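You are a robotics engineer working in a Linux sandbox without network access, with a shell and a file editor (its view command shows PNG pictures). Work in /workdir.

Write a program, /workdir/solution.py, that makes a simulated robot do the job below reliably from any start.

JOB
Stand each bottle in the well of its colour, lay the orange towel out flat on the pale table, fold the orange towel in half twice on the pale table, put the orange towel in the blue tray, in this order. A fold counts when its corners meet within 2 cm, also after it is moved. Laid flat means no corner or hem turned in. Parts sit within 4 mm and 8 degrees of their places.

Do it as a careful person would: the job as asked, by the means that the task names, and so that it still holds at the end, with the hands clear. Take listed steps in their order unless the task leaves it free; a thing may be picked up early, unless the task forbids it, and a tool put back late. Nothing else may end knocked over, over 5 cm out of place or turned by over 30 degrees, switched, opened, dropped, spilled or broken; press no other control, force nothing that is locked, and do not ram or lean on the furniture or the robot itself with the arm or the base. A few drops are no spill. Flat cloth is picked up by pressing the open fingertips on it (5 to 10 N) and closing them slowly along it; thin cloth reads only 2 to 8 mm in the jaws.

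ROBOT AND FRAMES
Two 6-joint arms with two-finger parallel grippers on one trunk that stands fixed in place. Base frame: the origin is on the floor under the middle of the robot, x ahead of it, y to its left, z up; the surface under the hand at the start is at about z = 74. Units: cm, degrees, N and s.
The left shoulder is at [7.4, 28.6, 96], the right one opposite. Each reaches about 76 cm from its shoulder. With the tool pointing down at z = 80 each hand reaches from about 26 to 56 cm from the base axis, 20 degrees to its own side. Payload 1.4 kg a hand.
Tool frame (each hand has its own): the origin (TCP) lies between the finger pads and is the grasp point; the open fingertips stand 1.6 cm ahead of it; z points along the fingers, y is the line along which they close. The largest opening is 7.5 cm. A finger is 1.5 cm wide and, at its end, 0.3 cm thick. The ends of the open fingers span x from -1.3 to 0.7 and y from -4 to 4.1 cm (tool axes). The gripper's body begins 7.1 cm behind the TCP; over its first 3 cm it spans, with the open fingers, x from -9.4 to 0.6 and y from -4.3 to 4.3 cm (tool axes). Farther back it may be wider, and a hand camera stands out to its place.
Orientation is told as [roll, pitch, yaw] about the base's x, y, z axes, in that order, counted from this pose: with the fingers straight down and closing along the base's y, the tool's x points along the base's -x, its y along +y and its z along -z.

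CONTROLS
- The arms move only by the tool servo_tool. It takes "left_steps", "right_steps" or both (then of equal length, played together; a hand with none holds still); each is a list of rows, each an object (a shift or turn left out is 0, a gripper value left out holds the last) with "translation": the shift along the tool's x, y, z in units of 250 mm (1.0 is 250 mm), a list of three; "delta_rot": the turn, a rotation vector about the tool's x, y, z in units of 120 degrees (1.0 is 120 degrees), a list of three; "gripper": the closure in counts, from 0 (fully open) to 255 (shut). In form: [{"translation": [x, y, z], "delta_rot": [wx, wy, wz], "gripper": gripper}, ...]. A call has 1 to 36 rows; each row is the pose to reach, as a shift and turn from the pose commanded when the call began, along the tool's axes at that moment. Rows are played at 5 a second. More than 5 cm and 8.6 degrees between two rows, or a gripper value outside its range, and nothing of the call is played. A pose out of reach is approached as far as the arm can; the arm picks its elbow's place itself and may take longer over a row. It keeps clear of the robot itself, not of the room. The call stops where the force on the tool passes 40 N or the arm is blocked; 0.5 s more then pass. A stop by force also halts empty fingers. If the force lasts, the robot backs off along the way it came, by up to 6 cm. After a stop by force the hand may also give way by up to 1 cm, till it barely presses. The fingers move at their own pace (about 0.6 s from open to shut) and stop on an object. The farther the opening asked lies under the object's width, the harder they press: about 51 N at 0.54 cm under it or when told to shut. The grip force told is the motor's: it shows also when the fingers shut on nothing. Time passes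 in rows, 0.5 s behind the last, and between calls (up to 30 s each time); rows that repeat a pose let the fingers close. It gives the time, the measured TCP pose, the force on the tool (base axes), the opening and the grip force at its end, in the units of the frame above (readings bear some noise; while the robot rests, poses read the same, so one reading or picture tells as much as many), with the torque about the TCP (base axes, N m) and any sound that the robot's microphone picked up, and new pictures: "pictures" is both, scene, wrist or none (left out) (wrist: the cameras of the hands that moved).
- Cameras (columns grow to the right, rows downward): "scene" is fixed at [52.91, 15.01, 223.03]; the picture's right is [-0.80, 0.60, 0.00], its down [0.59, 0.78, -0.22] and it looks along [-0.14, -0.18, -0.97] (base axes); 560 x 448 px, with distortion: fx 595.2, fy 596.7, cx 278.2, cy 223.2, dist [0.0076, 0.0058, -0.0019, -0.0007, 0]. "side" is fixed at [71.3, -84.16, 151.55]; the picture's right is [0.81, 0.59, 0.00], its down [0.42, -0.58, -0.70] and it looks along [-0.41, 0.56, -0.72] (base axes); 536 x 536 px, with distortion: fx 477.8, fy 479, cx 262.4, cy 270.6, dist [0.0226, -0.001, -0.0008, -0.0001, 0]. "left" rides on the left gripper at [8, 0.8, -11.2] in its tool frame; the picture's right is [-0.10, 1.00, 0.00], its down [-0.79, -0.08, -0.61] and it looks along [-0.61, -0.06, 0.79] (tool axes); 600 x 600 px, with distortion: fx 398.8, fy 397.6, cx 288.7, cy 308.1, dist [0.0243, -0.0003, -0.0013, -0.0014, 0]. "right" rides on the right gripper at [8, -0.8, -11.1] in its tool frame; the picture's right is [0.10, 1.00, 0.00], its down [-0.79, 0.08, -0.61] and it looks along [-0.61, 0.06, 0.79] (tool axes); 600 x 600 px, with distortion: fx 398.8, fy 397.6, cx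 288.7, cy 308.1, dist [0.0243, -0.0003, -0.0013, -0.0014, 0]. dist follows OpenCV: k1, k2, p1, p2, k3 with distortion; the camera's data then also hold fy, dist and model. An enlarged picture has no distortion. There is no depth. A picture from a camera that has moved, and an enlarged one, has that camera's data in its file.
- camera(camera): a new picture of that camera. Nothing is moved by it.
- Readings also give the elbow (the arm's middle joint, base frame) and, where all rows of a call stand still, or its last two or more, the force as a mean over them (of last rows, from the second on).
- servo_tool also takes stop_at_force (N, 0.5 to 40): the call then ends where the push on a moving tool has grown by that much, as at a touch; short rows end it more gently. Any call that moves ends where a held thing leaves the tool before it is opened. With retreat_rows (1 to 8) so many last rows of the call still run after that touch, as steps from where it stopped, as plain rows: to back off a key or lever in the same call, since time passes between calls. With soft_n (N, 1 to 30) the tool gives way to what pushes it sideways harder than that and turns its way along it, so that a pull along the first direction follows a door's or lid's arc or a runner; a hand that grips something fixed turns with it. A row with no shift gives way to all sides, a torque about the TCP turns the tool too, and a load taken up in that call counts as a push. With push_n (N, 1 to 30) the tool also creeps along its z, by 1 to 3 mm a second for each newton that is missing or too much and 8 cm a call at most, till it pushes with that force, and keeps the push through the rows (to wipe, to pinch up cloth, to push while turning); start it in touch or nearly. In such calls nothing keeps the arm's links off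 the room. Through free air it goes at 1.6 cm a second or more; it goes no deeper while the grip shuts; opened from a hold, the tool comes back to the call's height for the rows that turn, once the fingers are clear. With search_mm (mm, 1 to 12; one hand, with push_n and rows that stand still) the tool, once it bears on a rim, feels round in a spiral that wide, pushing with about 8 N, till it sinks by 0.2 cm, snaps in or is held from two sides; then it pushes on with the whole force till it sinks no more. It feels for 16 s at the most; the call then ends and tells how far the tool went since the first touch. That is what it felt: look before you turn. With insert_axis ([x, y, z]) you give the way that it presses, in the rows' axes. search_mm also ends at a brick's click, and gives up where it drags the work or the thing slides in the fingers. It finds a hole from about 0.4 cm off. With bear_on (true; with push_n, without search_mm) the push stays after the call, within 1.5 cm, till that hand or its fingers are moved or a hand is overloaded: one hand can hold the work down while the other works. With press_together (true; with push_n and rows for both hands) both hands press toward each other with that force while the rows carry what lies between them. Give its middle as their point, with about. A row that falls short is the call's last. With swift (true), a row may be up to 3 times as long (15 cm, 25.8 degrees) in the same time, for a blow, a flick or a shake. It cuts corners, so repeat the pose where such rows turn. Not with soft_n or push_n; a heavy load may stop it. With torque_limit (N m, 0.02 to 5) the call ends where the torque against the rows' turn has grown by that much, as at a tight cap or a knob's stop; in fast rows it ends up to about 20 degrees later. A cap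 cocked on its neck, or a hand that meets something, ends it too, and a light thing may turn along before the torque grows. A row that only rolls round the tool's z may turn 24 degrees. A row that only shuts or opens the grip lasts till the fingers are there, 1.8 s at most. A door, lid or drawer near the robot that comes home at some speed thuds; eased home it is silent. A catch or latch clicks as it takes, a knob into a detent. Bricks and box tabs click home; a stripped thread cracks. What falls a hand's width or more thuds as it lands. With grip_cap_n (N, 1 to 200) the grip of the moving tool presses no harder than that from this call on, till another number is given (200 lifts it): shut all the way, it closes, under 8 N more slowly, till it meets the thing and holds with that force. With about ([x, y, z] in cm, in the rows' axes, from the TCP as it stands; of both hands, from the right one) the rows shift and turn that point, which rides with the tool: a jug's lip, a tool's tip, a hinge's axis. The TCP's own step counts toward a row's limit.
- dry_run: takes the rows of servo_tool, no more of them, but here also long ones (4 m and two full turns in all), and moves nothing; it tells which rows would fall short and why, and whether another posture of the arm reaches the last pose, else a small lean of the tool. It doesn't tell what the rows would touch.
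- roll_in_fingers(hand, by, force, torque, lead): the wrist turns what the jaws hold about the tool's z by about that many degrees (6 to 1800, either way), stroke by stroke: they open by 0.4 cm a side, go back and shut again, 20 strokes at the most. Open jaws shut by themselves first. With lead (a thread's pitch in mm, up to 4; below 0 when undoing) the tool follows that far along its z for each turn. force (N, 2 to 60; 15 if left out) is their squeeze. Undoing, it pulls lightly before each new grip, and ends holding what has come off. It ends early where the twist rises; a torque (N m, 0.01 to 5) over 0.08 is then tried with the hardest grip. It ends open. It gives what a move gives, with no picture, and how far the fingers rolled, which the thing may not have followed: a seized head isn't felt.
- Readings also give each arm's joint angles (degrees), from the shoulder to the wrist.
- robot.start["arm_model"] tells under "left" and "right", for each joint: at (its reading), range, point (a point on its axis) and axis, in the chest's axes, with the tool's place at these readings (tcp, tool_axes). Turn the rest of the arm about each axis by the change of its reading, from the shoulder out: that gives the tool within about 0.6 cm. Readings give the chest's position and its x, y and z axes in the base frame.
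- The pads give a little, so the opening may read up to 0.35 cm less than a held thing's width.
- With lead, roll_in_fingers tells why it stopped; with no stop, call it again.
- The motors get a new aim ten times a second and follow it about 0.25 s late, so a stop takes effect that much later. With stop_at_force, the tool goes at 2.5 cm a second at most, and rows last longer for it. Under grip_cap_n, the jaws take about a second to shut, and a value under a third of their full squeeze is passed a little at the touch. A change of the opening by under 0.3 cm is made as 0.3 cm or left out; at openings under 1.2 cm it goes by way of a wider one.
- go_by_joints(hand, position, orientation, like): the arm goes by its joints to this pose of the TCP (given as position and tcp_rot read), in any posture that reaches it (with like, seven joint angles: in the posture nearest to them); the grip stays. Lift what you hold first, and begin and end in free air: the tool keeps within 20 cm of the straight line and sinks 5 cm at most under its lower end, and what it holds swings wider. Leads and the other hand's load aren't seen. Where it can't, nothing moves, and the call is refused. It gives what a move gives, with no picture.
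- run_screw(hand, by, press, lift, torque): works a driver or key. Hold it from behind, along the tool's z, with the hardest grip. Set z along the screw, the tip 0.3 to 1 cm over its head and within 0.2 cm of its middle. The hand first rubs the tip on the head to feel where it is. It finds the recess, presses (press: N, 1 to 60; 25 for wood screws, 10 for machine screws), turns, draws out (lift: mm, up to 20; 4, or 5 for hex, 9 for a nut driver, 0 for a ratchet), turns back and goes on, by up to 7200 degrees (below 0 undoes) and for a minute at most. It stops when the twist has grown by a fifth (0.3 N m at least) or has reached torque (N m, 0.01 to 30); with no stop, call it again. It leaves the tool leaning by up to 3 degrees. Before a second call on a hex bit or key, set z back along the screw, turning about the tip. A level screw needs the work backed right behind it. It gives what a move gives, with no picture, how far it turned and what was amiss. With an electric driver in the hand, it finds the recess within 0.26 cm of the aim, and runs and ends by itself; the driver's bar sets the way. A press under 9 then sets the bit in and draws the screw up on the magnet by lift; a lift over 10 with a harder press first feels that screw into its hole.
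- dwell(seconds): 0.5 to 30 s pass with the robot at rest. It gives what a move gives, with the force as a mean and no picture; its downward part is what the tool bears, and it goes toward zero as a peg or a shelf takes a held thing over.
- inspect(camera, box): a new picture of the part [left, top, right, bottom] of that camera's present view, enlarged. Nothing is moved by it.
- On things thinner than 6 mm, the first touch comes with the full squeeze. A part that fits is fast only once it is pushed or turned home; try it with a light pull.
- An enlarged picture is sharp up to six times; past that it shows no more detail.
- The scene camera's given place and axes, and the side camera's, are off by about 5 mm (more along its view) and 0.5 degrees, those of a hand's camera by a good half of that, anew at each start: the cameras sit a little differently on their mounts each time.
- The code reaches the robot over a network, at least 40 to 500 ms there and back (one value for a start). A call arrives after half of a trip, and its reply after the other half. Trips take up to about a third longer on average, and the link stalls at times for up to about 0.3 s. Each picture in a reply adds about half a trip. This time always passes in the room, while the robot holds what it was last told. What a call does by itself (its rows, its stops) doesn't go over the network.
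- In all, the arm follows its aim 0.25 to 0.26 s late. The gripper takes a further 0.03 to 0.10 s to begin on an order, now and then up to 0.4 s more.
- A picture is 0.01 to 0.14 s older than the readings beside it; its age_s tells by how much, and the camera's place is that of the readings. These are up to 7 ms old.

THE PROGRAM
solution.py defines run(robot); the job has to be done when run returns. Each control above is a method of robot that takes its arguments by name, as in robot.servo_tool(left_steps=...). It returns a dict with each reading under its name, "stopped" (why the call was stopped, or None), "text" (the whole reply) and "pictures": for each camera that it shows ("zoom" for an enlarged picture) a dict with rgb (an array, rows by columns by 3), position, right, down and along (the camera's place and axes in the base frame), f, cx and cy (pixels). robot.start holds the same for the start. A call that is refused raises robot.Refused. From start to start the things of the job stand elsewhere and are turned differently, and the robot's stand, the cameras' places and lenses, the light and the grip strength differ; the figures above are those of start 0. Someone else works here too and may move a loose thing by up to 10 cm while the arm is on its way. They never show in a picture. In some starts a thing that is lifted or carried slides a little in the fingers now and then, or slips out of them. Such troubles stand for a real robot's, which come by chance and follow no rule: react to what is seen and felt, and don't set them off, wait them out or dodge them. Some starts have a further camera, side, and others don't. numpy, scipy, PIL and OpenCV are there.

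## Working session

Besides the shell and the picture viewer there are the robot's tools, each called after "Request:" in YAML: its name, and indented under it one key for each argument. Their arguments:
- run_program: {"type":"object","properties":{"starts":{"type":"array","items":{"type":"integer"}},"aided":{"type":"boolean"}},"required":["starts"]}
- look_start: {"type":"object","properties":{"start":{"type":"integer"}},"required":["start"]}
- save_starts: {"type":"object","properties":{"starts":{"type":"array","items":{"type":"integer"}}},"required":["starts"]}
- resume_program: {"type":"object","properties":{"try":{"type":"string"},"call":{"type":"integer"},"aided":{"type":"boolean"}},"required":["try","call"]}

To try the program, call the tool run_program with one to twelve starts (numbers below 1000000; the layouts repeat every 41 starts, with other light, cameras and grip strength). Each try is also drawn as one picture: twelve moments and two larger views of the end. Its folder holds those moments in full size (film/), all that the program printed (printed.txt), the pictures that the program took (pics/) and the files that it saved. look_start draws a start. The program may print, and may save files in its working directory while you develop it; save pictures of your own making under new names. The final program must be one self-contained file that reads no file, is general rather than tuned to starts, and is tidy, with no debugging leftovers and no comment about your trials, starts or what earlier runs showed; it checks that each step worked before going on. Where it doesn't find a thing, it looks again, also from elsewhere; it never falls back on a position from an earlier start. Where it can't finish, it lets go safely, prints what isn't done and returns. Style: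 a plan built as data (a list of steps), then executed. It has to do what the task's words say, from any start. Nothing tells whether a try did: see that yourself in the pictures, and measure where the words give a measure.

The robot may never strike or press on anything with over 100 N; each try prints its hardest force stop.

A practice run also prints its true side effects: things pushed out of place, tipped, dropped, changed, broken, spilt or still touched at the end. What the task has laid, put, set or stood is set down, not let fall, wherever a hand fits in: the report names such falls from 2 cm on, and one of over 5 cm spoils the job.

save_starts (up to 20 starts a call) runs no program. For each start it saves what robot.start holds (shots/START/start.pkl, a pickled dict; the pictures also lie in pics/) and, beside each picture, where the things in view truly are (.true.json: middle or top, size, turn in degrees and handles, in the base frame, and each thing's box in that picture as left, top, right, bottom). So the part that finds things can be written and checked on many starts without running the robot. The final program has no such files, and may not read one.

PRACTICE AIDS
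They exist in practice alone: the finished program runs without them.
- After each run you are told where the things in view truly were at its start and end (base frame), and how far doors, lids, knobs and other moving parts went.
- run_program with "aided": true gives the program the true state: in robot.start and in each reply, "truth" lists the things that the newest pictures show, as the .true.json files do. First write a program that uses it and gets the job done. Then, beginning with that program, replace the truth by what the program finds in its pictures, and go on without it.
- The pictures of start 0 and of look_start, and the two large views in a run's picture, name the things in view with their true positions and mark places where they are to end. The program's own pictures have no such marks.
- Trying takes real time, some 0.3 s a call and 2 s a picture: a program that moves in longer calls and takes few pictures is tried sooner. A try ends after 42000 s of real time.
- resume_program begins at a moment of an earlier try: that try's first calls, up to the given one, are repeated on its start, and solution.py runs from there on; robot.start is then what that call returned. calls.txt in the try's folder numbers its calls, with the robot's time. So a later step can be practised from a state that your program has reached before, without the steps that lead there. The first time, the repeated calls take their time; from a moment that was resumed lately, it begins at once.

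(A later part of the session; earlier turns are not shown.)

```bash
cd /workdir && cat src/p4_see.py
```

```text
# ---------------------------------------------------------------- seeing rigid things

COLOURS = ("red", "purple", "yellow", "blue", "green")
# Hue, its tolerance and the least saturation, on logarithmic colour ratios.
HUES = {"red": (8, 20, 0.55), "purple": (-55, 25, 0.33), "yellow": (85, 13, 0.6),
        "blue": (-138, 26, 0.25), "green": (135, 22, 0.55), "orange": (49, 19, 0.52),
        "pale blue": (-157, 14, 0.22)}
TABLE = Grid((12, -85), (88, 64), 0.25)
BENCH = Grid((13, -12), (64, 64), 0.125)
DIRECTIONS = circle(1, count=36)[:, :2].T

BOTTLE_RADIUS, BOTTLE_HEIGHT = 1.45, 8.0
BOTTLE = np.vstack([circle(1.3), circle(1.42, 0.15), circle(1.42, 5.8), circle(0.83, 7.95)])
HOLDER_SIZE, BOARD_SIZE, TRAY_SIZE = np.array([[24.4, 5.6, 2.8], [26, 19, 0.9], [33, 24, 3.5]])
BOARD_Z = TABLE_Z + BOARD_SIZE[2]
WELLS = np.outer(np.arange(-2, 3), [4.8, 0, 0])
RING_RADIUS, WELL_DEPTH = 1.91, 2.3
TRAY = np.vstack([corner + circle(2.2, z) for corner in rectangle(*TRAY_SIZE[:2] - 4.4)
                  for z in (2.0, TRAY_SIZE[2])])

# The pose of the holder's top face, and the place on it of each colour's well.
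Holder = namedtuple("Holder", "pose wells")


def tint(view):
    return -np.diff(np.log(blurred(view.rgb, 0.7) * view.balance + 8), axis=-1) - [0.04, 0.08]


def coloured(view, colour, strength=1.0):
    hue, tolerance, least = HUES[colour]
    # Where strong light overexposes the towel, it pales and turns yellowish.
    tints, glare = tint(view), np.clip((view.rgb[..., 0] - 225.0) / 15, 0, 1) * (colour == "orange")
    return ((abs(wrapped(bearing(tints) - hue - 5 * glare)) < tolerance + 5 * glare)
            & (norm(tints) > strength * least - 0.18 * glare))


def mask_from_above(view, mask, grid, z=TABLE_Z):
    return view.from_above(mask.astype(np.float32), grid, z) > 0.5


def broad_patches(view, colour):
    """Where a scene view shows more of a colour than a bottle has, with a margin."""
    broad = morph(mask_from_above(view, coloured(view, colour), TABLE), cv2.MORPH_ERODE, 9)
    return sample(morph(broad, cv2.MORPH_DILATE, 18), TABLE.pixel(view.table_points())) > 0.5


def wooden(view):
    tints = tint(view)
    return ((abs(bearing(tints) - 65) < 25) & (abs(norm(tints) - 0.33) < 0.2)
            & (view.rgb[..., 1] * view.balance[1] > 55) & ~coloured(view, "orange"))


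def behind_plate(view):
    """Where a view shows the plate that bears the arms, with a margin."""
    pixels, plate = np.indices(view.rgb.shape[1::-1]).T, OWN_BODY[0]
    return np.any([view.point(pixels, plate.pose.p[2] + side * plate.half[2])[..., 0] < plate.half[0] + 1.5
                   for side in (1, -1)], axis=0)


def moved(pose, change):
    """A pose that is shifted along the base's axes and turned about its own."""
    return Pose(pose.p + change[:3], pose.R @ turn_by(change[3:]))


def fit_outline(view, mask, shape, guess, spread, hidden=None):
    """The misfit and the pose at which a convex shape has the outline of the mask.

    spread tells how far each of the pose's six values may be from the guess.
    """
    outline = cv2.convexHull(np.argwhere(mask)[:, ::-1])[:, 0]
    seen = outline @ DIRECTIONS
    unseen = view.rgb.max(-1) == 0 if hidden is None else hidden | (view.rgb.max(-1) == 0)
    unseen[[0, -1]] = unseen[:, [0, -1]] = True
    cut_off = sample(morph(unseen, cv2.MORPH_DILATE, 3), outline[seen.argmax(0)]) > 0
    scale = norm(guess.p - view.pose.p) / view.K[0, 0]

    def misses(values):
        points = placed(moved(guess, values * spread), shape)
        over = (view.pixel(points) @ DIRECTIONS).max(0) - seen.max(0) - 0.3
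        return np.where(cut_off, np.minimum(over, 0), over)

    values = least_squares(lambda v: np.r_[misses(v) / 1.5, v], np.zeros(6), loss="soft_l1",
                           max_nfev=25).x
    return scale * np.sqrt(np.mean(misses(values) ** 2)), moved(guess, values * spread)


def ring_masks(view, grid, z):
    """For each colour, its thin traces on a grid."""
    masks = [mask_from_above(view, coloured(view, colour), grid, z) for colour in COLOURS]
    radius = round(0.45 / grid.step)
    return [mask & ~morph(morph(mask, cv2.MORPH_ERODE, radius), cv2.MORPH_DILATE, radius + 2)
            for mask in masks]


def find_holder(view):
    top = BOARD_Z + HOLDER_SIZE[2]
    off_ring = abs(norm(Grid.around([0, 0], 2.7, BENCH.step).points(0)) - RING_RADIUS)
    kernel = (off_ring < 0.25) / np.sum(off_ring < 0.25)
    rings = np.stack([cv2.filter2D(mask.astype(np.float32), -1, kernel)
                      for mask in ring_masks(view, BENCH, top)], -1)
    best = rings.max(-1)
    middles = BENCH.point(np.c_[np.unravel_index(np.argsort(-best, None)[:400], best.shape)], top)
    rows = middles[:, None, None] + WELLS @ turn_by(-np.arange(180)[:, None] * UP)
    # A well may be hidden, but it is not where the table shows.
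    best -= 0.3 * (cv2.filter2D(view.from_above(wooden(view).astype(np.float32), BENCH, top), -1, kernel) > 0.7)
    scores = sample(best, BENCH.pixel(rows).reshape(len(middles), -1, 2)).reshape(-1, 5).sum(-1)
    dbg("holder score", scores.max())  #dbg
    if scores.max() < 1.0:
        raise Trouble("the bottle holder is not in sight")
    row = rows.reshape(-1, 5, 3)[scores.argmax()]
    order = linear_sum_assignment(-sample(rings, BENCH.pixel(row)))[1]
    wells = {COLOURS[k]: well for k, well in zip(order, WELLS)}
    return fit_holder(view, Holder(frame(row[2], bearing(row[4] - row[0])), wells))


def fit_holder(view, holder):
    """The holder where this view shows its rings, which must be near where they are expected."""
    grid = Grid.around(holder.pose.p, 13.5, 0.06)
    spread = np.array([0.7, 0.7, 0.25, 1.0, 2.0, 2.0])
    traces = [grid.point(np.argwhere(mask)[::3], holder.pose.p[2])
              for mask in ring_masks(view, grid, holder.pose.p[2])]
    wells = np.repeat([holder.wells[colour] for colour in COLOURS], list(map(len, traces)), axis=0)
    rays = np.vstack(traces) - view.pose.p

    def off_ring(values):
        pose = moved(holder.pose, values * spread)
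        eye, slopes = local(pose, view.pose.p), rays @ pose.R
        return norm(eye - slopes * eye[2] / slopes[:, 2:] - wells) - RING_RADIUS

    values = np.zeros(6)
    for band in (1.2, 0.6, 0.35):
        near = abs(off_ring(values)) < band
        if near.sum() < 250:
            raise Trouble("the bottle holder is not where it was")
        weights = near * 40 / norm(rays)
        values = least_squares(lambda v: np.r_[weights * off_ring(v), v], values).x
    if near.sum() < 0.75 * np.sum(abs(off_ring(values)) < 0.8):
        raise Trouble("the bottle holder is not where it was")
    dbg("holder fit", near.sum(), np.sum(abs(off_ring(values)) < 0.8), off_ring(values)[near].std(), values * spread)  #dbg
    return holder._replace(pose=moved(holder.pose, values * spread))


def fit_bottle(view, colour, holder, region, fit, barred=False):
    """The pose that fit gives for a bottle within the hull of some points.

    Its label cuts a bottle's picture in pieces, but not every piece nearby need be one of them.
    """
    mask = coloured(view, colour) & (hull_mask(view.rgb.shape, view.pixel(region)) > barred)
    well = holder.wells[colour]
    scale = view.K[0, 0] / norm(placed(holder.pose, well) - view.pose.p)
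    ring = np.vstack([well + circle(2.7), well + rectangle(4, 5.6) - 2.5 * UP])
    mask &= (~hull_mask(mask.shape, view.pixel(placed(holder.pose, ring)))
             | morph(mask, cv2.MORPH_OPEN, int(np.ceil(0.33 * scale))))
    scale = view.K[0, 0] / norm(np.mean(region, axis=0) - view.pose.p)
    parts = patches(mask, 0.25 * scale ** 2)
    if not parts or parts[0].sum() < 2 * scale ** 2:
        raise Trouble(f"the {colour} bottle is not in sight")
    apart = cv2.distanceTransform((~parts[0]).astype(np.uint8), cv2.DIST_L2, 3) / scale
    parts = sorted((part for part in parts if apart[part].min() < 3.8), key=lambda part: apart[part].min())
    masks = np.cumsum(parts, axis=0) > 0
    fits = [fit(mask) for mask in masks]
    best = np.argmin([misfit - mask.sum() / masks[-1].sum() for mask, (misfit, _) in zip(masks, fits)])
    dbg("pieces", colour, [round(float(fit[0]), 2) for fit in fits], best)  #dbg
    if fits[best][0] > 0.65:
        raise Trouble(f"the {colour} bottle cannot be made out")
    return fits[best][1]


def lying_pose(spot, facing):
    return Pose(spot + BOTTLE_RADIUS * UP - BOTTLE_HEIGHT / 2 * heading(facing),
                turn_by(np.multiply.outer(facing, UP)) @ turn("y", 90))


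def stands(bottle):
    return bottle.R[2, 2] > 0.7


def refit_bottle(view, mask, guess, hidden=None):
    """Fit a resting bottle, which can only be shifted and turned on what bears it."""
    spread = np.array([3, 3, 0, 0 if stands(guess) else 30, 0, 0])
    return fit_outline(view, mask, BOTTLE, guess, spread, hidden)


def shows_seated(view, room, colour):
    """Whether a bottle's top shows over its well, if only palely where it glints."""
    top = placed(room.over_well(colour, -WELL_DEPTH), np.vstack([circle(1, 6.1), circle(0.6, 7.5)]))
    return sample(coloured(view, colour, 0.45), view.pixel(top)).mean() > 0.75


def find_bottle(room, colour, view):
    """The pose of a bottle: its origin is the middle of its bottom, and z points to its cap."""
    # A bottle may go on behind another one, and wherever the view is as colourless as its label.
    blank = morph(morph(norm(tint(view)) < 0.17, cv2.MORPH_OPEN, 2), cv2.MORPH_DILATE, 3)
    hidden = np.any([blank] + [coloured(view, other) for other in COLOURS if other != colour], axis=0)

    def doubt(fitted):
        return fitted[0] + 0.15 * min(room.missed[colour, stands(fitted[1])], 2)

    def fit(mask):
        pixels = np.argwhere(mask)[:, ::-1]
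        foot, trace = view.point(pixels.mean(0), BOARD_Z + 3.8), view.point(pixels, TABLE_Z + BOTTLE_RADIUS)
        along = bearing(np.linalg.eigh(np.cov(trace.T))[1][:, 2])
        foot, spot = (at_height(point, room.ground(point)) for point in (foot, trace.mean(0)))
        guesses = [frame(foot, 0)] + [lying_pose(spot, along + 90 * k) for k in range(4)]
        pose = min((refit_bottle(view, mask, guess, hidden) for guess in guesses), key=doubt)[1]
        level = room.ground(placed(pose, 3 * UP)) + BOTTLE_RADIUS * (not stands(pose))
        return refit_bottle(view, mask, Pose(at_height(pose.p, level), pose.R), hidden)

    if shows_seated(view, room, colour):
        return room.over_well(colour, -WELL_DEPTH)
    region = placed(room.wall, rectangle(90, 100) + [0, -50.1, 2])
    pose = fit_bottle(view, colour, room.holder, region, fit, broad_patches(view, "pale blue"))
    dbg("bottle", colour, pose.p, pose.R[:, 2])  #dbg
    return pose


def find_board(view, holder):
    """The pose of the board along which the holder lies, from its four faint edges."""
    grid = Grid.around(holder.pose.p, 38, 0.2)
    bare = morph(mask_from_above(view, wooden(view), grid, BOARD_Z), cv2.MORPH_ERODE, 3)
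    shades = np.dstack([np.log(view.rgb.mean(2) + 8), 3 * tint(view)]).astype(np.float32)
    shades = blurred(view.from_above(shades, grid, BOARD_Z), 1.0)
    slopes = [bare[..., None] * np.clip(np.gradient(shades, axis=k), -0.03, 0.03) for k in (0, 1)]
    cells = np.round(BOARD_SIZE[:2] / grid.step).astype(int)
    offsets = grid.points(0) - at_height(holder.pose.p, 0)
    candidates = []
    for yaw in bearing(holder.pose.R[:, 0]) + np.arange(-36, 37, 1.5):
        R = turn("z", yaw)
        pixels = grid.pixel(holder.pose.p + offsets @ R.T)
        score = -9.0 * (norm(offsets) > 20)
        for k, window in enumerate([(cells[1], 1), (1, cells[0])]):
            across = sample(R[0, k] * slopes[0] + R[1, k] * slopes[1], pixels)
            edge = np.sqrt(norm(cv2.blur(across, window)))
            score += np.roll(edge, cells[k] // 2, k) + np.roll(edge, -cells[k] // 2, k)
        middle = holder.pose.p + R @ offsets.reshape(-1, 3)[score.argmax()]
        candidates.append((score.max(), Pose(at_height(middle, TABLE_Z), R)))
    return max(candidates, key=itemgetter(0))[1]


def find_wall(view):
    """A frame at the table's left end, where a wall stands; its y points into the wall."""
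    wood = morph(mask_from_above(view, wooden(view), TABLE), cv2.MORPH_OPEN, 3)
    top = (patches(wood) or [wood])[0]
    rows = np.arange(30, 200, 5)
    ends = TABLE.point(np.c_[rows, top.shape[1] - top[rows, ::-1].argmax(1)])
    lines = [frame(end, facing) for end in ends for facing in range(-4, 5)]

    def support(line):
        beyond = local(line, ends)[:, 1]
        return np.sum(abs(beyond) < 0.3) - 2 * np.sum(beyond > 1)

    return max(lines, key=support)


def fit_tray(view, mask, hidden):
    """The tray's frame, unless the mask fits it badly, or crosswise about as well."""
    trace = view.point(np.argwhere(mask)[:, ::-1], TABLE_Z + TRAY_SIZE[2])
    middle, _, yaw = cv2.minAreaRect(trace[:, :2].astype(np.float32))
    (misfit, pose), *others = sorted((fit_outline(
        view, mask, TRAY, frame(at_height(middle, TABLE_Z), facing), np.array([20, 20, 0, 0, 0, 60]), hidden)
        for facing in (0, yaw, yaw + 90)), key=itemgetter(0))
    crosswise = min((rival for rival, other in others if abs(other.R[:, 0] @ pose.R[:, 0]) < 0.8), default=9)
    dbg("tray", misfit, pose.p, bearing(pose.R[:, 0]), crosswise)  #dbg
    if misfit > min(0.8, crosswise - 0.3):
        raise Trouble("the blue tray cannot be made out")
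    # The tray is only ever turned to the right, so this range of bearings keeps its two ends apart.
    return frame(pose.p, (bearing(pose.R[:, 0]) + 125) % 180 - 125)


def find_tray(view, hidden):
    """An arm or the towel may cut the tray's picture in pieces, but not every piece need be one of them."""
    region = hull_mask(view.rgb.shape, view.pixel(TABLE.corners())) & ~behind_plate(view)
    hidden = hidden | coloured(view, "orange") | behind_plate(view)
    scale = view.K[0, 0] / (view.pose.p[2] - TABLE_Z)
    parts = patches(morph(coloured(view, "pale blue") & region, cv2.MORPH_OPEN, 2), 12 * scale ** 2)
    if not parts or parts[0].sum() < 80 * scale ** 2:
        raise Trouble("the blue tray is not in sight")
    middles = np.array([np.argwhere(part).mean(0) / scale for part in parts])
    apart = norm(middles - middles[0])
    masks = np.cumsum([parts[k] for k in np.argsort(apart) if apart[k] < 32], axis=0) > 0
    return first_found(lambda mask: fit_tray(view, mask, hidden), masks[::-1])


def slab(pose, size, rounding=0.0, berth=0.0):
    return Box(shifted(pose, size[2] / 2 * UP), size / 2 - rounding, rounding, berth)


def tray_walls(tray):
    length, width, height = TRAY_SIZE
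    return [slab(shifted(tray, tray.R @ [x * length / 2, y * width / 2, 0]),
                 np.array([abs(y) * length, abs(x) * width, height]) + 0.2)
            for x, y in ((1, 0), (-1, 0), (0, 1), (0, -1))]


class Room:
    """What is known of the things of the job."""

    def __init__(self):
        self.wall = self.board = self.tray = self.tray_home = self.holder = self.held = None
        self.bottles, self.tries, self.missed, self.calibrated = {}, Counter(), Counter(), False
        # Points of the towel, its outline and its top layer's, and how it was last handled.
        self.cloth, self.towel, self.top = np.zeros((0, 3)), None, None
        self.misses, self.laid, self.lead, self.layers = 0, None, "right", 1
        # The corners under a fold that is yet to be measured, the far corners' places layer by
        # layer, and the widest gap between them.
        self.under, self.stack, self.gap = None, np.zeros((1, 2, 2)), np.inf

    def in_tray(self):
        """The share of the towel's outline that lies within the tray."""
        if not (self.towel and self.tray):
            return 0.0
        return np.all(abs(local(self.tray, self.towel.points))[:, :2] < TRAY_SIZE[:2] / 2, axis=1).mean()

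    def off_towel(self, points):
        return np.min(norm(points[:, None] - self.cloth), axis=1, initial=99)

    def ground(self, point):
        on_board = np.all(abs(local(self.board, point))[..., :2] < BOARD_SIZE[:2] / 2 + 0.7, -1)
        return np.where(on_board, BOARD_Z, TABLE_Z)

    def over_well(self, colour, height, facing=0):
        pose, wells = self.holder
        return Pose(placed(pose, wells[colour] + height * UP), pose.R @ turn("z", facing))

    def seated(self, colour):
        bottle = self.bottles.get(colour)
        return bool(bottle and norm(bottle.p - self.over_well(colour, -WELL_DEPTH).p) < 0.7)

    def obstacles(self, but=()):
        berth = 1.2 * all(map(self.seated, COLOURS))
        boxes = {colour: Box(Pose(placed(bottle, 4 * UP), bottle.R), 2.8 * UP, BOTTLE_RADIUS, berth)
                 for colour, bottle in self.bottles.items()}
        if self.wall:
            boxes["wall"] = slab(shifted(self.wall, [0, 5, -10]), np.array([200, 10, 200]))
        if self.holder:
            boxes["holder"] = slab(shifted(self.holder.pose, -HOLDER_SIZE[2] * UP), HOLDER_SIZE)
        if self.board:
            boxes["board"] = slab(self.board, BOARD_SIZE)
        if self.tray:
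            boxes["tray"] = slab(self.tray, TRAY_SIZE, 0.5, 0.8)
        if "tray" not in but and self.in_tray() > 0.4:
            return self.obstacles([*but, "tray"]) + tray_walls(self.tray)
        return [box for name, box in boxes.items() if name not in but]
```

```bash
cd /workdir && cat src/p5_bottles.py; cat dev/build.py
```

```text
# ---------------------------------------------------------------- bottles

BOTTLE_SQUEEZE = 40
PAD = np.array([0.0, 0.0, 0.8])
YAWS = np.arange(0, 360, 15)

# The hand, the tool's pose in the bottle's frame, the jaws' opening and where the bottle goes.
Transfer = namedtuple("Transfer", "hand grip opening place")
Held = namedtuple("Held", "hand colour grip")


def joined(a, b):
    """Pose b, given in the frame of pose a, in the base frame."""
    return Pose(a.p + (a.R @ b.p[..., None])[..., 0], a.R @ b.R)


def inverted(pose):
    return Pose(-pose.p @ pose.R, pose.R.T)


def grip_at(height, R):
    return Pose(height * UP - R @ PAD, R)


def aloft(pose):
    return Pose(at_height(pose.p, TRAVEL_Z + 2.5), pose.R)


def view_of(rig, room, points):
    """A scene view of some points, with the arms out of the way."""
    raise_hands(rig, room.obstacles())
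    clear_view(rig, points[points[:, 0] > 16], room.obstacles())
    return rig.look(points)


def views_from_elsewhere(rig, room):
    """Views of the table from each hand's camera, as its raised arm swings in from its own side."""
    raise_hands(rig, room.obstacles())
    for hand, side in HANDS.items():
        make_way(rig, opposite(hand), room.obstacles())
        for facing in (20, -15, -50):
            pose = forward(hand, [side * facing, -12, 100, 72, 0, 0])
            if clearance(hand, pose, room.obstacles()) > 2:
                approach(rig, {hand: pose}, room.obstacles(), rest=1)
                yield rig.hand_view(hand)


def first_found(find, *series):
    """What find makes of the first view that serves, in one series of views after the other."""
    reason = None
    for view in itertools.chain(*series):
        try:
            return find(view)
        except Trouble as trouble:
            dbg("NOT FOUND", trouble)  #dbg
            reason = reason or trouble
    raise Trouble(reason)


def closer_views_of_holder(rig, room):
    if room.holder:
        yield view_of(rig, room, room.holder.pose.p + circle(21))
    for view in views_from_elsewhere(rig, room):
        with contextlib.suppress(Trouble):
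            yield view_of(rig, room, find_holder(view).pose.p + circle(21))
            yield view


def search_table(rig, room):
    """Find the wall and the towel; gives points that take in the bottles and their holder."""
    clear_view(rig, Grid((17, -15), (55, 55), 4).points(), room.obstacles())
    view, points = rig.look(TABLE.corners()), TABLE.points()
    room.wall = room.wall or find_wall(view)

    def where(mask):
        return points[morph(mask_from_above(view, mask, TABLE), cv2.MORPH_OPEN, 2)][::7]

    room.cloth = where(coloured(view, "orange") & broad_patches(view, "orange"))
    white = (norm(tint(view)) < 0.12) & (view.rgb[..., 1] * view.balance[1] > 100)
    things = where(np.any([coloured(view, colour) for colour in COLOURS] + [white], axis=0)
                   & ~broad_patches(view, "pale blue"))
    things = things[np.all((things[:, :2] > [16, -35]) & (things[:, :2] < 72), axis=1)
                    & (local(room.wall, things)[:, 1] < -0.8) & ~behind_arms(rig, things)]
    return (things[:, None] + circle(5, count=8)).reshape(-1, 3) if len(things) else BENCH.corners()


def survey_bench(rig, room):
    """Find the holder, the board and the bottles; empty hands look for those that the scene view lacks."""
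    raise_hands(rig, room.obstacles())
    if len(room.bottles) < len(COLOURS):
        extent = search_table(rig, room)
    else:
        extent = np.vstack([bottle.p + circle(11, count=8) for bottle in room.bottles.values()]
                           + [placed(room.holder.pose, rectangle(34, 16))])
    view = view_of(rig, room, extent)
    room.holder = first_found(find_holder, [view], closer_views_of_holder(rig, room))
    room.board, room.bottles = find_board(view, room.holder), {}
    for view in itertools.chain([view], views_from_elsewhere(rig, room)):
        for colour in COLOURS:
            if colour not in room.bottles and not (room.held and colour == room.held.colour):
                with contextlib.suppress(Trouble):
                    room.bottles[colour] = find_bottle(room, colour, view)
        if room.held or len(room.bottles) == len(COLOURS):
            break


def reach_cost(rig, hand, poses, obstacles, opening):
    """The cost of coming down to these poses from above."""
    rise = aloft(poses).p - poses.p
    return sum(weight * awkwardness(rig, hand, shifted(poses, share * rise), obstacles, opening)
               for share, weight in ((0, 1), (0.35, 0.2), (1, 0.5)))


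def plan_transfer(rig, room, colour, leans, spins, height, places, place_costs=0.0):
    """The cost of the easiest way to take a bottle to one of these places, and that way."""
    obstacles, openings, plans = room.obstacles(but=[colour]), (5.0, 3.8), []
    for hand, lean in itertools.product(HANDS, leans):
        grips = grip_at(height, attitude(spins, lean))
        picks = joined(room.bottles[colour], grips)
        taking = np.array([reach_cost(rig, hand, picks, obstacles, opening) + 5 - opening
                           for opening in openings])
        if np.isinf(taking.min()):
            continue
        ends = joined(places, chosen(grips, 0))
        total = (taking[..., None] + reach_cost(rig, hand, ends, obstacles, 3.9) + place_costs
                 + (norm(inverse(hand, picks)[:, None] - inverse(hand, ends)) / 200) ** 2)
        wide, k, m = np.unravel_index(total.argmin(), total.shape)
        place = joined(chosen(ends, m), inverted(chosen(grips, k)))
        plans.append((total.min() + ((lean - np.median(leans)) / 25) ** 2 + 2 * (hand == "right"),
                      Transfer(hand, chosen(grips, k), openings[wide], place)))
    return min(plans, key=itemgetter(0), default=(np.inf, None))


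def colourless(view):
    """Where a view shows the dark fingers, deep shade or a label."""
    dark = (view.rgb * view.balance).max(-1) < 75
    return morph(dark | (norm(tint(view)) < 0.17), cv2.MORPH_OPEN, 2)


def see_bottle(view, room, colour):
    """The pose of a resting bottle in a hand camera's view."""
    guess = room.bottles[colour]
    region = np.vstack([circle(BOTTLE_RADIUS + 3, z) for z in (-2, BOTTLE_HEIGHT + 2)])
    others = [morph(coloured(view, other), cv2.MORPH_OPEN, 7) for other in COLOURS if other != colour]
    others, blank = np.any(others, axis=0), colourless(view)
    seen = fit_bottle(view, colour, room.holder, placed(guess, region),
                      lambda mask: refit_bottle(view, mask, guess, others | blank & ~mask))
    dbg("before grip", colour, seen.p - guess.p)  #dbg
    return seen


def holds_bottle(rig, room):
    return bool(room.held) and 2.3 < rig.arms[room.held.hand].opening < 3.2


def fetch_bottle(rig, room, colour, transfer):
    """Pick a bottle up and bring it high over its place."""
    hand, bottle = transfer.hand, room.bottles[colour]
    make_way(rig, opposite(hand), room.obstacles())
    pick = joined(bottle, transfer.grip)
    approach(rig, {hand: aloft(pick)}, room.obstacles(), opening=transfer.opening)
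    if not rig.arms[hand].camera.shows(local(aloft(pick), placed(bottle, BOTTLE)), 25).all():
        rig.go(hand, shifted(pick, (5.5 if stands(bottle) else 3.5) * UP))
    seen = see_bottle(rig.hand_view(hand), room, colour)
    pick = joined(seen, transfer.grip)
    gap = clearance(hand, pick, room.obstacles(but=[colour]), transfer.opening)
    if norm(seen.p - bottle.p) > 3 or min(gap + 0.5, rig.arms[hand].slack(pick)) < 0:
        raise Trouble(f"the {colour} bottle is not where it was")
    descend(rig, hand, pick, 0.3)
    rig.set_jaws([hand], 0.0, rest=2, grip_cap_n=BOTTLE_SQUEEZE)
    if rig.arms[hand].opening > 2.9:
        rig.call("dwell", seconds=0.7)
    room.held = Held(hand, colour, joined(inverted(seen), rig.arms[hand].pose))
    if not holds_bottle(rig, room):
        room.missed[colour, stands(bottle)] += 1
        raise Trouble(f"the {hand} hand missed the {colour} bottle")
    del room.bottles[colour], room.missed[colour, True], room.missed[colour, False]
    rig.go(hand, shifted(pick, 1.5 * UP), aloft(pick))
    approach(rig, {hand: aloft(joined(transfer.place, transfer.grip))}, room.obstacles())


def held_pose(rig, room):
    if not holds_bottle(rig, room):
        raise Trouble(f"the {room.held.colour} bottle has left the {room.held.hand} hand")
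    return joined(rig.arms[room.held.hand].pose, inverted(room.held.grip))


def lower_bottle(rig, room, place, up):
    """Lower the held bottle to the level of a place or to a touch; gives how far it stays above."""
    hand, arm = room.held.hand, rig.arms[room.held.hand]
    above = (held_pose(rig, room).p - place.p) @ up
    for level in np.linspace(above, -0.1, 2 + int(max(above, 0) / 1.6))[1:]:
        stopped = rig.move({hand: [shifted(arm.aim, (level - above) * up)]}, speed=3, loaded=True)
        above = (held_pose(rig, room).p - place.p) @ up
        dbg("lowered", level, local(place, held_pose(rig, room).p))  #dbg
        if above > level + (0.25 if arm.force[2] > 7 else 0.45):
            if not stopped:
                rig.move({hand: [shifted(arm.aim, (above - level - 0.1) * up)]}, loaded=True)
            break
    return above


def release_bottle(rig, room, place):
    hand, room.bottles[room.held.colour] = room.held.hand, place
    rig.set_jaws([hand], 3.9, grip_cap_n=200, loaded=True)
    room.held = None
    rig.move({hand: [shifted(rig.arms[hand].aim, z * UP) for z in (1.5, 4.5)]})
    raise_hands(rig, room.obstacles(), [hand])


def set_bottle_down(rig, room, place):
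    descend(rig, room.held.hand, shifted(joined(place, room.held.grip), 1.2 * UP), 0.5)
    lower_bottle(rig, room, shifted(place, -0.9 * UP), UP)
    release_bottle(rig, room, place)


def sight_well(rig, room):
    """Fit the holder in the hand's camera, from where the hand and its load do not hide the well."""
    hand, colour, _ = room.held
    view, start = rig.hand_view(hand), rig.arms[hand].aim
    shifts = combinations(*[(0, -3, 3, -6, 6, -9, 9)] * 2, (0, 5)).T
    ring = placed(room.over_well(colour, 0), circle(RING_RADIUS))
    load = np.vstack([placed(held_pose(rig, room), BOTTLE), rig.arms[hand].tip])
    rows = view.pixel(ring - shifts[:, None])[..., 1]
    seen = (view.shows(ring - shifts[:, None], 10) & (rows < view.pixel(load)[:, 1].min())).mean(1)
    if seen[0] < 0.6:
        poses = Pose(start.p + shifts, np.tile(start.R, (len(shifts), 1, 1)))
        cost = awkwardness(rig, hand, poses, room.obstacles(), 3.0) + norm(shifts) - 40 * seen
        rig.go(hand, chosen(poses, cost.argmin()))
        view = rig.hand_view(hand)
        rig.go(hand, start)
    room.holder = fit_holder(view, room.holder)


def insert_bottle(rig, room, colour):
    """Take a standing bottle to its well, and see that it stands there."""
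    over_well = partial(room.over_well, colour)
    cost, transfer = plan_transfer(rig, room, colour, range(-50, 51, 10), YAWS, 4.4,
                                   stacked([over_well(-WELL_DEPTH, yaw) for yaw in YAWS]))
    if np.isinf(cost):
        raise Trouble(f"no grip takes the {colour} bottle to its well")
    hand, arm = transfer.hand, rig.arms[transfer.hand]
    facing = bearing(transfer.place.R[:, 0] @ room.holder.pose.R)
    dbg("INSERT", colour, cost, hand, transfer.grip.R[:, 2], transfer.opening)  #dbg
    fetch_bottle(rig, room, colour, transfer)
    sight_well(rig, room)
    descend(rig, hand, joined(over_well(1.2, facing), room.held.grip), 0.5)
    with contextlib.suppress(Trouble):
        room.holder = fit_holder(rig.hand_view(hand), room.holder)
    rig.settle(hand, joined(over_well(0.6, facing), room.held.grip), 0.1)
    dbg("aligned", local(over_well(0), held_pose(rig, room).p))  #dbg
    seat, up = over_well(-WELL_DEPTH), room.holder.pose.R[:, 2]
    if lower_bottle(rig, room, seat, up) > 0.5:
        rig.move({hand: [arm.aim]}, rest=2, push_n=6, search_mm=6,
                 insert_axis=(-up @ arm.aim.R).tolist())
        dbg("SEARCHED", local(over_well(0), held_pose(rig, room).p))  #dbg
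    if local(seat, held_pose(rig, room).p)[2] > 0.8:
        raise Trouble(f"the {colour} bottle does not go into its well")
    release_bottle(rig, room, seat)
    if not shows_seated(rig.hand_view(hand), room, colour):
        survey_bench(rig, room)


def free_places(room, colour, near, upright):
    """Poses in which a bottle can be put down with room around it, and a cost for each."""
    radius = BOTTLE_RADIUS if upright else BOTTLE_HEIGHT / 2
    spots = Grid((23, -6), (52, 56), 3).points().reshape(-1, 3)
    grounds = room.ground(spots[:, None] + circle(radius + 1.2, count=12))
    spots = at_height(spots, grounds[:, 0])
    gap = np.min([box_distance(box, spots + 2 * UP) for box in room.obstacles(but=[colour, "board"])]
                 + [room.off_towel(spots)], axis=0)
    cost = 4 * np.clip(1 - (gap - radius) / 7, 0, 1) ** 2 + (norm(spots - near) / 40) ** 2
    fit = (np.ptp(grounds, axis=1) == 0) & (gap > radius + 1.5)
    spot, yaw = combinations(np.flatnonzero(fit), YAWS[::2]).astype(int)
    if upright:
        return Pose(spots[spot], turn_by(yaw[:, None] * UP)), cost[spot]
    return lying_pose(spots[spot], yaw), cost[spot]


def park_bottle(rig, room):
    """Put the held bottle down on a free place, standing if the grip allows that."""
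    hand, colour, grip = room.held
    for upright in (True, False):
        places, costs = free_places(room, colour, room.holder.pose.p, upright)
        costs += reach_cost(rig, hand, joined(places, grip), room.obstacles(), 3.9)
        if np.isfinite(costs).any():
            place = chosen(places, costs.argmin())
            approach(rig, {hand: aloft(joined(place, grip))}, room.obstacles())
            set_bottle_down(rig, room, place)
            return
    raise Trouble(f"there is no place to put the {colour} bottle down")


def part_bottles(rig, room, colour):
    """Open the fingers in the groove between a lying bottle and its neighbour."""
    middles = {name: placed(bottle, 3 * UP) for name, bottle in room.bottles.items()
               if not stands(bottle)}
    pair = sorted(middles, key=lambda name: norm(middles[name] - middles[colour]))[:2]
    groove = np.mean([middles[name] for name in pair], axis=0) + 1.05 * UP
    flip, lean = combinations((0, 180), range(-40, 41, 10))
    poses = tip_pose(groove, attitude(bearing(room.bottles[colour].R[:, 2]) + flip, lean))
    costs = {hand: awkwardness(rig, hand, poses, room.obstacles(but=pair), 3.0) + (lean / 25) ** 2
             for hand in HANDS}
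    hand = min(HANDS, key=lambda name: costs[name].min())
    if not 2 < norm(middles[pair[0]] - middles[pair[-1]]) < 4.8 or np.isinf(costs[hand].min()):
        raise Trouble(f"the {colour} bottle lies where no hand can take it")
    pose = chosen(poses, costs[hand].argmin())
    make_way(rig, opposite(hand), room.obstacles())
    approach(rig, {hand: aloft(pose)}, room.obstacles(), opening=0.0)
    descend(rig, hand, shifted(pose, 1.2 * UP), 0.2)
    pose = shifted(rig.arms[hand].aim, -1.2 * UP)
    rig.go(hand, pose, opening=[0, 0, 1.3, 1.7, 2.1, 2.5, 2.9], loaded=True)
    rig.hand_view(hand)  #dbg
    rig.go(hand, aloft(pose))
    survey_bench(rig, room)


def plan_righting(rig, room, colour):
    """How to stand a lying bottle on a free place, or else lay it where that can be done.

    In a tight spot, the hand may take it near either end, and tilt aside as far as the table lets it.
    """
    def best(leans, heights, tilts, places, costs):
        few = np.argsort(costs)[:900]
        return min((plan_transfer(rig, room, colour, sign * leans, np.add(spin, tilts), height,
                                  chosen(places, few), costs[few])
                    for sign, spin in ((1, 0), (-1, 180)) for height in heights), key=itemgetter(0))

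    near = room.bottles[colour].p
    cost, transfer = best(np.arange(36, 61, 6), [4.4], [0], *free_places(room, colour, near, True))
    if cost < 12:
        return cost, transfer
    places, costs = free_places(room, colour, near, False)
    costs += 2 * np.min([reach_cost(rig, hand, joined(places, grip_at(4.4, R)),
                                    room.obstacles(but=[colour]), 5.0) + (hand == "right")
                         for hand in HANDS for R in (attitude(0, 54), attitude(180, -48))], axis=0)
    cost, transfer = best(np.arange(60, 121, 15), [3.0], [0], places, costs)
    if np.isfinite(cost):
        return cost, transfer
    return best(np.arange(36, 145, 6), [1.8, 4.4], [0, 16, -16], places, costs)


def seat_bottle(rig, room, colour):
    """Stand a bottle in its well, by way of other places if it lies."""
    for _ in range(4):
        if colour not in room.bottles:
            room.bottles[colour] = first_found(partial(find_bottle, room, colour), views_from_elsewhere(rig, room))
        if room.seated(colour):
            return
        if stands(room.bottles[colour]):
            insert_bottle(rig, room, colour)
            return
        cost, transfer = plan_righting(rig, room, colour)
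        if np.isinf(cost):
            dbg("PART", colour)  #dbg
            part_bottles(rig, room, colour)
        else:
            dbg("STAND", colour, cost, transfer.hand, transfer.grip.R[:, 2], transfer.opening, transfer.place.p, stands(transfer.place))  #dbg
            fetch_bottle(rig, room, colour, transfer)
            set_bottle_down(rig, room, transfer.place)


def all_seated(room):
    return all(map(room.seated, COLOURS))


def seat_next_bottle(rig, room):
    """A well by the wall comes first, then standing bottles, then those with few neighbours."""
    def rank(colour):
        bottle = room.bottles.get(colour)
        if not bottle:
            return 9
        if local(room.wall, room.over_well(colour, 0).p)[1] > -7.5:
            return -1
        return 0 if stands(bottle) else sum(norm(other.p - bottle.p) < 4.5
                                            for other in room.bottles.values())

    if room.held:
        raise Trouble(f"the {room.held.colour} bottle is still in hand")
    colour = min(itertools.filterfalse(room.seated, COLOURS),
                 key=lambda colour: (room.tries[colour] // 2, rank(colour)))
    room.tries[colour] += 1
    seat_bottle(rig, room, colour)
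    if all_seated(room):
        survey_bench(rig, room)


import sys,glob,re
src=''.join(open(f).read() for f in sorted(glob.glob('/workdir/src/p[0-9]*.py')))
if sys.argv[1:]==['final']:
    src=''.join(l for l in src.splitlines(True) if not l.rstrip().endswith('#dbg')).rstrip()+'\n'
else:
    open('/workdir/dev/sol.py','w').write(src+'\nimport sys\ndef dbg(*a):\n    if VERBOSE: print(*a)\nVERBOSE=False\ndef dbg_img(*a): pass\ndef dbg_view(*a): pass\ndef dbg_move(*a): pass\nPICS=False\n_true_towel=tuple\ndbg_lowest=dbg_cap=dbg_hold=dbg_side=dbg_towel=dbg_move\ndef truth(n): return None\ndef save_cal(r): pass\nnp.set_printoptions(precision=2,suppress=True,linewidth=200)\n')
    src+=open('/workdir/src/dbg.py').read()
    for t in sys.argv[1:]: src+=open(f'/workdir/src/{t}.py').read()
compile(src,'solution.py','exec')
open('/workdir/solution.py','w').write(src);print(len(src.splitlines()),'lines')
```

```bash
cd /workdir && cat dev/f1.py | head -40; python3 dev/f1.py 089 | cut -c1-200; python3 dev/f1.py 085 | cut -c1-200
```

```text
# f1.py RUNNO...: fold results, measured and true
import sys,os,glob,re,numpy as np
np.set_printoptions(precision=2,suppress=True,linewidth=220,floatmode='fixed',sign=' ')
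F=lambda s:np.array([float(x) for x in re.findall(r'-?\d+\.?\d*',s)])
for r in sys.argv[1:]:
  rows={1:[],2:[]}
  for d in sorted(glob.glob(f'/workdir/runs/{r}*')):
    L=open(d+'/log.txt').read().split('\n');jaw=None
    for i,l in enumerate(L):
        b=l[l.find(']')+1:]
        if b.startswith(' layers'): jaw=F(b)[:2]
        if 'MEASURED' in l:
            m=F(b);k=int(m[0]);t=next(x for x in L[i:] if 'TRUE' in x);c=F(t[t.index('TRUE'):])[:12].reshape(4,3)
            tw=F(next(x for x in L[i:] if 'TOWEL area' in x).split('at')[1]);a=np.radians(tw[2]);x,y=np.array([np.cos(a),np.sin(a)]),np.array([-np.sin(a),np.cos(a)])
            o=np.argsort(-c[:,:2]@y);tr=[]
            for e,s in ((o[:2],1),(o[2:],-1)):
                e=e[np.argsort(c[e,2])];dd=(c[e[1]]-c[e[0]])[:2];tr+=[dd@x,s*dd@y]
            rows[k].append(np.r_[int(d.split('start')[1]),jaw,m[-5:-1],m[-1],tr])
  for k in rows:
    A=np.array(rows[k]);print(r,'fold',k,'start jawL jawR | Lx Ly Rx Ry gap | true Lx Ly Rx Ry');print(A if r==sys.argv[-1] else len(A));print('mean',A.mean(0)[1:],'\nsd  ',A.std(0)[1:])
089 fold 1 start jawL jawR | Lx Ly Rx Ry gap | true Lx Ly Rx Ry
[[83.00  0.42  0.40 -0.39 -0.22  0.19 -0.30  0.45 -0.70  0.01 -0.00  0.20]
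 [84.00  0.36  0.40 -0.77 -0.35 -0.24 -0.73  0.85 -0.80 -0.01 -0.31 -0.70]
 [85.00  0.38  0.42  0.60 -0.32 -0.17 -0.01  0.69  0.71 -0.15 -0.01 -0.10]
 [85.00  0.42  0.34 -0.29  0.03  1.18 -0.24  1.20  0.11 -0.30  0.61  0.29]
 [86.00  0.42  0.57 -0.57 -0.47 -0.27 -0.22  0.74 -0.79 -0.31 -0.50  0.21]
 [87.00  0.31  0.36 -1.73  0.81  0.51 -1.93  1.99 -1.91  0.34  0.64 -1.82]
 [87.00  0.38  0.42  0.19 -0.96  0.19  0.06  0.98  0.51 -0.59  0.10  0.20]
 [88.00  0.41  0.40 -0.31  0.05 -0.05 -0.51  0.51 -0.10 -0.00  0.28 -0.41]
 [89.00  0.43  0.43 -0.06  0.72  0.36 -1.55  1.59 -0.33  0.99  0.66 -1.72]
 [91.00  0.59  0.42 -0.60  0.05  0.01 -0.98  0.98 -0.99  0.32  0.13 -1.20]
 [92.00  0.42  0.38 -0.61  0.01 -0.16 -0.49  0.61 -0.80  0.08 -0.31 -0.29]
 [93.00  0.35  0.43 -0.15  0.33 -0.11 -1.24  1.24 -0.09  0.50  0.22 -1.30]
 [94.00  0.36  0.41 -0.61 -1.49  0.16 -1.06  1.61 -0.29 -2.30  0.39 -0.90]
 [94.00  0.42  0.39  0.17 -0.21  1.58 -0.71  1.73  0.00  0.00 -1.31  0.99]]
mean [ 0.40  0.41 -0.37 -0.14  0.23 -0.71  1.08 -0.39 -0.10  0.04 -0.47] 
sd   [ 0.06  0.05  0.53  0.58  0.52  0.57  0.47  0.65  0.72  0.51  0.80]
089 fold 2 start jawL jawR | Lx Ly Rx Ry gap | true Lx Ly Rx Ry
[[83.00  0.48  0.64 -0.69 -0.53 -0.36 -1.42  1.47 -0.70  0.10 -0.50  0.20]
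 [84.00  0.68  0.50 -0.37 -0.01 -0.22 -0.71  0.85 -0.70  0.10 -1.30  0.01]
 [85.00  0.46  0.61 -1.26 -0.18 -1.65 -0.37  1.87  0.37  0.25  0.00  0.00]
 [85.00  0.91  0.72 -0.65  0.23 -0.57 -0.33  1.75  0.12 -0.39  0.42  0.38]
 [86.00  0.49  0.65 -0.60 -0.07 -0.27 -1.15  1.18 -0.59 -0.23 -0.69  0.33]
 [87.00  0.46  0.64  0.15 -0.21  0.23 -0.58  0.98  0.53 -0.58 -0.08  0.40]
 [88.00  0.47  0.89 -0.87 -0.56 -0.16 -0.22  1.04 -0.20  0.09  0.19 -0.41]
 [89.00  0.47  0.43 -0.58  0.26  0.55 -0.72  1.59 -0.15  0.99  0.43 -1.42]
 [91.00  0.53  0.78 -1.25 -0.11 -0.70 -0.76  1.26 -0.81  0.48 -0.03 -0.90]
 [92.00  0.73  0.73  0.87  0.50  0.24 -1.16  1.56 -0.51  0.28 -0.50 -0.08]
 [93.00  0.86  0.86  0.55 -1.02 -0.52  0.10  1.52  0.01  0.50  0.13 -1.20]
 [94.00  0.49  0.83 -1.30  0.79 -0.47 -1.34  2.39 -0.22 -1.81  0.58 -0.52]
 [94.00  0.77  0.41 -0.77  0.41  0.85 -0.71  1.73  0.00 -0.10  1.08 -0.45]]
mean [ 0.60  0.67 -0.52 -0.04 -0.23 -0.72  1.48 -0.22 -0.03 -0.02 -0.28] 
sd   [ 0.16  0.15  0.65  0.47  0.60  0.44  0.40  0.41  0.65  0.59  0.58]
085 fold 1 start jawL jawR | Lx Ly Rx Ry gap | true Lx Ly Rx Ry
[[41.00  0.42  0.42 -0.04 -0.54 -0.76  0.36  0.84  0.06 -0.51 -0.94  0.53]
 [55.00  0.55  0.39  0.14 -0.91 -0.03  0.08  0.92  0.31 -0.39 -0.30  0.11]
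 [55.00  0.39  0.62 -0.18 -0.65  0.74 -0.23  0.78 -0.52 -0.69  0.50  0.01]
 [58.00  0.56  0.44  0.36 -1.10 -0.66  0.67  1.15  0.77 -1.12 -0.61  0.59]
 [61.00  0.59  0.40 -0.33  0.48  0.27 -0.49  0.58 -0.60  0.31  0.00 -0.30]
 [61.00  0.65  0.59  0.14  0.43  0.22 -0.92  0.95 -0.40  0.11  0.34 -1.09]
 [64.00  0.62  0.75  0.12 -0.37  0.13 -0.23  0.38  0.37 -0.43  0.31 -0.18]
 [65.00  0.61  0.42  0.24 -0.11  0.11 -0.56  0.57  0.19 -0.21  0.03 -0.50]
 [66.00  0.39  0.40 -0.07 -0.16 -0.27 -0.22  0.35  0.10 -0.10 -0.20 -0.00]
 [67.00  0.54  0.65  0.58 -1.57 -0.27  0.67  1.67  1.14 -0.74 -0.46  0.82]
 [68.00  0.41  0.67  0.15 -0.32  0.67 -0.24  0.72  0.13 -0.39  0.39 -0.13]
 [69.00  0.58  0.40  0.07 -0.42  0.04 -0.27  0.42 -0.09 -0.40 -0.31 -0.29]
 [70.00  0.41  0.39 -0.33 -0.55 -0.35  0.06  0.64 -0.10 -0.30 -0.20  0.30]]
mean [ 0.52  0.50  0.07 -0.45 -0.01 -0.10  0.77  0.11 -0.37 -0.11 -0.01] 
sd   [ 0.09  0.13  0.25  0.54  0.43  0.45  0.35  0.47  0.35  0.41  0.49]
085 fold 2 start jawL jawR | Lx Ly Rx Ry gap | true Lx Ly Rx Ry
[[41.00  0.90  0.42 -1.11  0.33 -0.07 -0.53  1.37  0.06 -0.51 -0.84  0.53]
 [55.00  0.97  0.66 -1.34 -0.31 -0.16 -0.27  1.60  0.41 -0.39 -0.39  0.41]
 [55.00  0.97  0.66 -1.58 -0.66  0.56 -0.36  1.71 -0.11 -0.70  0.30  0.21]
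 [58.00  0.96  0.60 -0.84 -0.58 -1.19 -0.00  1.30  0.76 -1.13 -0.83  0.67]
 [61.00  0.53  0.76 -1.73  2.48  0.36 -1.72  3.03 -0.59  0.31  0.00 -0.20]
 [61.00  0.82  0.82 -0.29  1.61  1.25 -1.40  1.88 -0.09  0.30 -0.08 -0.70]
 [64.00  0.55  0.50  1.53  0.06  0.87 -0.17  1.53  0.59 -0.13  0.31 -0.19]
 [65.00  0.74  0.93 -0.29  0.16 -0.19 -0.53  0.59  0.40 -0.11 -0.10 -0.20]
 [66.00  0.94  0.45 -0.62  0.19  0.58 -0.19  0.85  0.10 -0.00 -0.30  0.20]
 [67.00  0.47  0.50 -0.38 -0.25 -0.61  0.01  1.67  0.84 -0.66 -0.45  0.93]
 [68.00  0.64  0.43  0.27 -0.06  0.89 -1.01  1.35  0.02 -0.20  0.40 -0.04]
 [69.00  0.68  0.76 -0.65 -0.23 -0.11 -0.34  0.75  0.11 -0.30 -0.20 -0.10]
 [70.00  0.47  0.53 -0.45 -0.52  0.09 -0.05  0.69 -0.00 -0.30 -0.30  0.30]]
mean [ 0.74  0.62 -0.58  0.17  0.17 -0.50  1.41  0.19 -0.29 -0.19  0.14] 
sd   [ 0.19  0.16  0.82  0.87  0.64  0.52  0.62  0.38  0.38  0.38  0.42]
```

```bash
cd /workdir && for b in 080 081 082 085 086; do echo $b; grep -A3 "^FIRST_FOLD" src_bak$b/p8_towel.py; done; for r in 080 081 082 083 084 086 087 088; do python3 dev/f1.py $r x 2>/dev/null | grep -A3 "^$r" | cut -c1-120 | grep -v "^--"; done; ls runs | sed 's/_start.*//' | uniq -c | tail -14
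```

```text
080
FIRST_FOLD = Fold(1, (4.2, 6.2, 3.0), 2.7, [(0, 9), (-3.5, 20)],
                  [(-18, 16), (-9, 13.5), (-3, 6.5)], (-0.1, 0.8), -0.3, 0.5)
SECOND_FOLD = Fold(2, (4.4, 6.7, 8.0), 2.7, [(1.5, 5), (4, 7)],
                   [(-6.5, 8), (-3.5, 6.5), (-1.5, 4.3)], (0.5, 0.4), 0.2, 0.3)
081
FIRST_FOLD = Fold(1, (4.2, 6.2, 3.0), 2.7, [(0, 9), (-3.5, 20)],
                  [(-18, 16), (-9, 13.5), (-3, 6.5)], (0.3, 0.5), -0.05, 0.5)
SECOND_FOLD = Fold(2, (4.4, 6.7, 8.0), 2.7, [(1.5, 5), (4, 7)],
                   [(-6.5, 8), (-3.5, 6.5), (-1.5, 4.3)], (0.5, 0.4), 0.2, 0.3)
082
FIRST_FOLD = Fold(1, (4.2, 6.2, 3.0), 2.7, [(0, 9), (-3.5, 21.5)],
                  [(-18, 16), (-9, 13.5), (-3, 6.5)], (0.8, 0.5), 0.4, 0.5, (0, 0))
SECOND_FOLD = Fold(2, (4.4, 6.7, 8.0), 2.7, [(1.5, 5), (4, 7)],
                   [(-6.5, 8), (-3.5, 6.5), (-1.5, 4.3)], (0.6, 0.4), 0.2, 0.3, (0, 4))
085
FIRST_FOLD = Fold(1, (4.2, 6.2, 3.0), 2.7, [(0, 9), (-3.5, 21.5)],
                  [(-18, 16), (-9, 13.5), (-3, 6.5)], (0.8, 0.5), 0.15, 0.5, (0, 0))
SECOND_FOLD = Fold(2, (4.4, 6.7, 8.0), 2.7, [(1.5, 5), (4, 7)],
                   [(-6.5, 8), (-3.5, 6.5), (-1.5, 4.3)], (0.35, 0.3), 0.2, 0.3, (0, 2.5))
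086
FIRST_FOLD = Fold(1, (4.2, 6.2, 3.0), 2.7, [(0, 9), (-3.5, 21.5)],
                  [(-18, 16), (-9, 13.5), (-3, 6.5)], (0.85, 0.5), 0.3, 0.5, (0, 0))
SECOND_FOLD = Fold(2, (4.4, 6.7, 8.0), 2.7, [(1.5, 5), (4, 7)],
                   [(-6.5, 8), (-3.5, 6.5), (-1.5, 4.3)], (0.25, 0.35), 0.15, 0.3, (-1, 2.5))
080 fold 1 start jawL jawR | Lx Ly Rx Ry gap | true Lx Ly Rx Ry
11
mean [ 0.46  0.43  0.20 -0.67 -0.25 -0.14  0.91  0.09 -0.69 -0.35  0.00] 
sd   [ 0.10  0.07  0.52  0.34  0.29  0.38  0.23  0.42  0.42  0.35  0.44]
080 fold 2 start jawL jawR | Lx Ly Rx Ry gap | true Lx Ly Rx Ry
11
mean [ 0.65  0.70 -0.09 -0.27  0.18 -0.50  1.27  0.20 -0.54 -0.49  0.18] 
sd   [ 0.15  0.14  0.58  0.41  0.86  0.42  0.51  0.22  0.39  0.38  0.39]
081 fold 1 start jawL jawR | Lx Ly Rx Ry gap | true Lx Ly Rx Ry
16
mean [ 0.45  0.42  0.00 -0.79 -0.22 -0.09  1.03  0.15 -0.80 -0.38  0.09] 
sd   [ 0.10  0.09  0.61  0.35  0.74  0.40  0.51  0.75  0.41  0.71  0.52]
081 fold 2 start jawL jawR | Lx Ly Rx Ry gap | true Lx Ly Rx Ry
15
mean [ 0.58  0.69  0.07 -0.32  0.20 -0.52  1.47  0.37 -0.74 -0.28  0.28] 
sd   [ 0.15  0.17  0.68  0.48  1.14  0.42  0.58  0.36  0.39  0.31  0.47]
082 fold 1 start jawL jawR | Lx Ly Rx Ry gap | true Lx Ly Rx Ry
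10
mean [ 0.43  0.46 -0.39 -0.02  0.02 -0.69  0.93 -0.36  0.07  0.06 -0.63] 
sd   [ 0.07  0.09  0.49  0.44  0.25  0.55  0.38  0.68  0.39  0.27  0.60]
082 fold 2 start jawL jawR | Lx Ly Rx Ry gap | true Lx Ly Rx Ry
10
mean [ 0.72  0.79 -0.37 -0.02 -0.29 -0.36  1.26 -0.28  0.24 -0.05 -0.53] 
sd   [ 0.18  0.18  0.35  0.45  0.82  0.37  0.32  0.51  0.46  0.28  0.57]
083 fold 1 start jawL jawR | Lx Ly Rx Ry gap | true Lx Ly Rx Ry
0
084 fold 1 start jawL jawR | Lx Ly Rx Ry gap | true Lx Ly Rx Ry
0
086 fold 1 start jawL jawR | Lx Ly Rx Ry gap | true Lx Ly Rx Ry
0
087 fold 1 start jawL jawR | Lx Ly Rx Ry gap | true Lx Ly Rx Ry
0
088 fold 1 start jawL jawR | Lx Ly Rx Ry gap | true Lx Ly Rx Ry
0
     12 072
      1 073
      1 074
     12 075
     12 076
     12 077
     12 078
     12 079
     12 080
     12 081
     12 082
      1 084
     12 085
     12 089
```

```bash
cd /workdir && python3 - <<'E'
import sys
sys.path.insert(0,'/workdir/dev')
from ed import *
sub('p8_towel','(0.85, 0.5), 0.3, 0.5, (0, 0))','(0.65, 0.5), 0.2, 0.5, (0, 0))')
sub('p8_towel','(0.25, 0.35), 0.15, 0.3, (-1, 2.5))','(0.0, 0.3), 0.0, 0.3, (-1, 2.5))')
E
cat src/all.py; python3 dev/build.py final; awk 'length>110' solution.py | wc -l;  awk 'length>120' solution.py | wc -l; awk '{print length}' solution.py | sort -n | tail -3; grep -n "dbg\|PICS\|truth\|pickle\|sys\.\|traceback" solution.py; python3 -m pyflakes solution.py 2>&1 | head; python3 -m pycodestyle --max-line-length=120 solution.py 2>&1 | head
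```

```text
CAP=1300
2742 lines
21
0
116
116
120
python3.13: No module named pyflakes
python3.13: No module named pycodestyle
```

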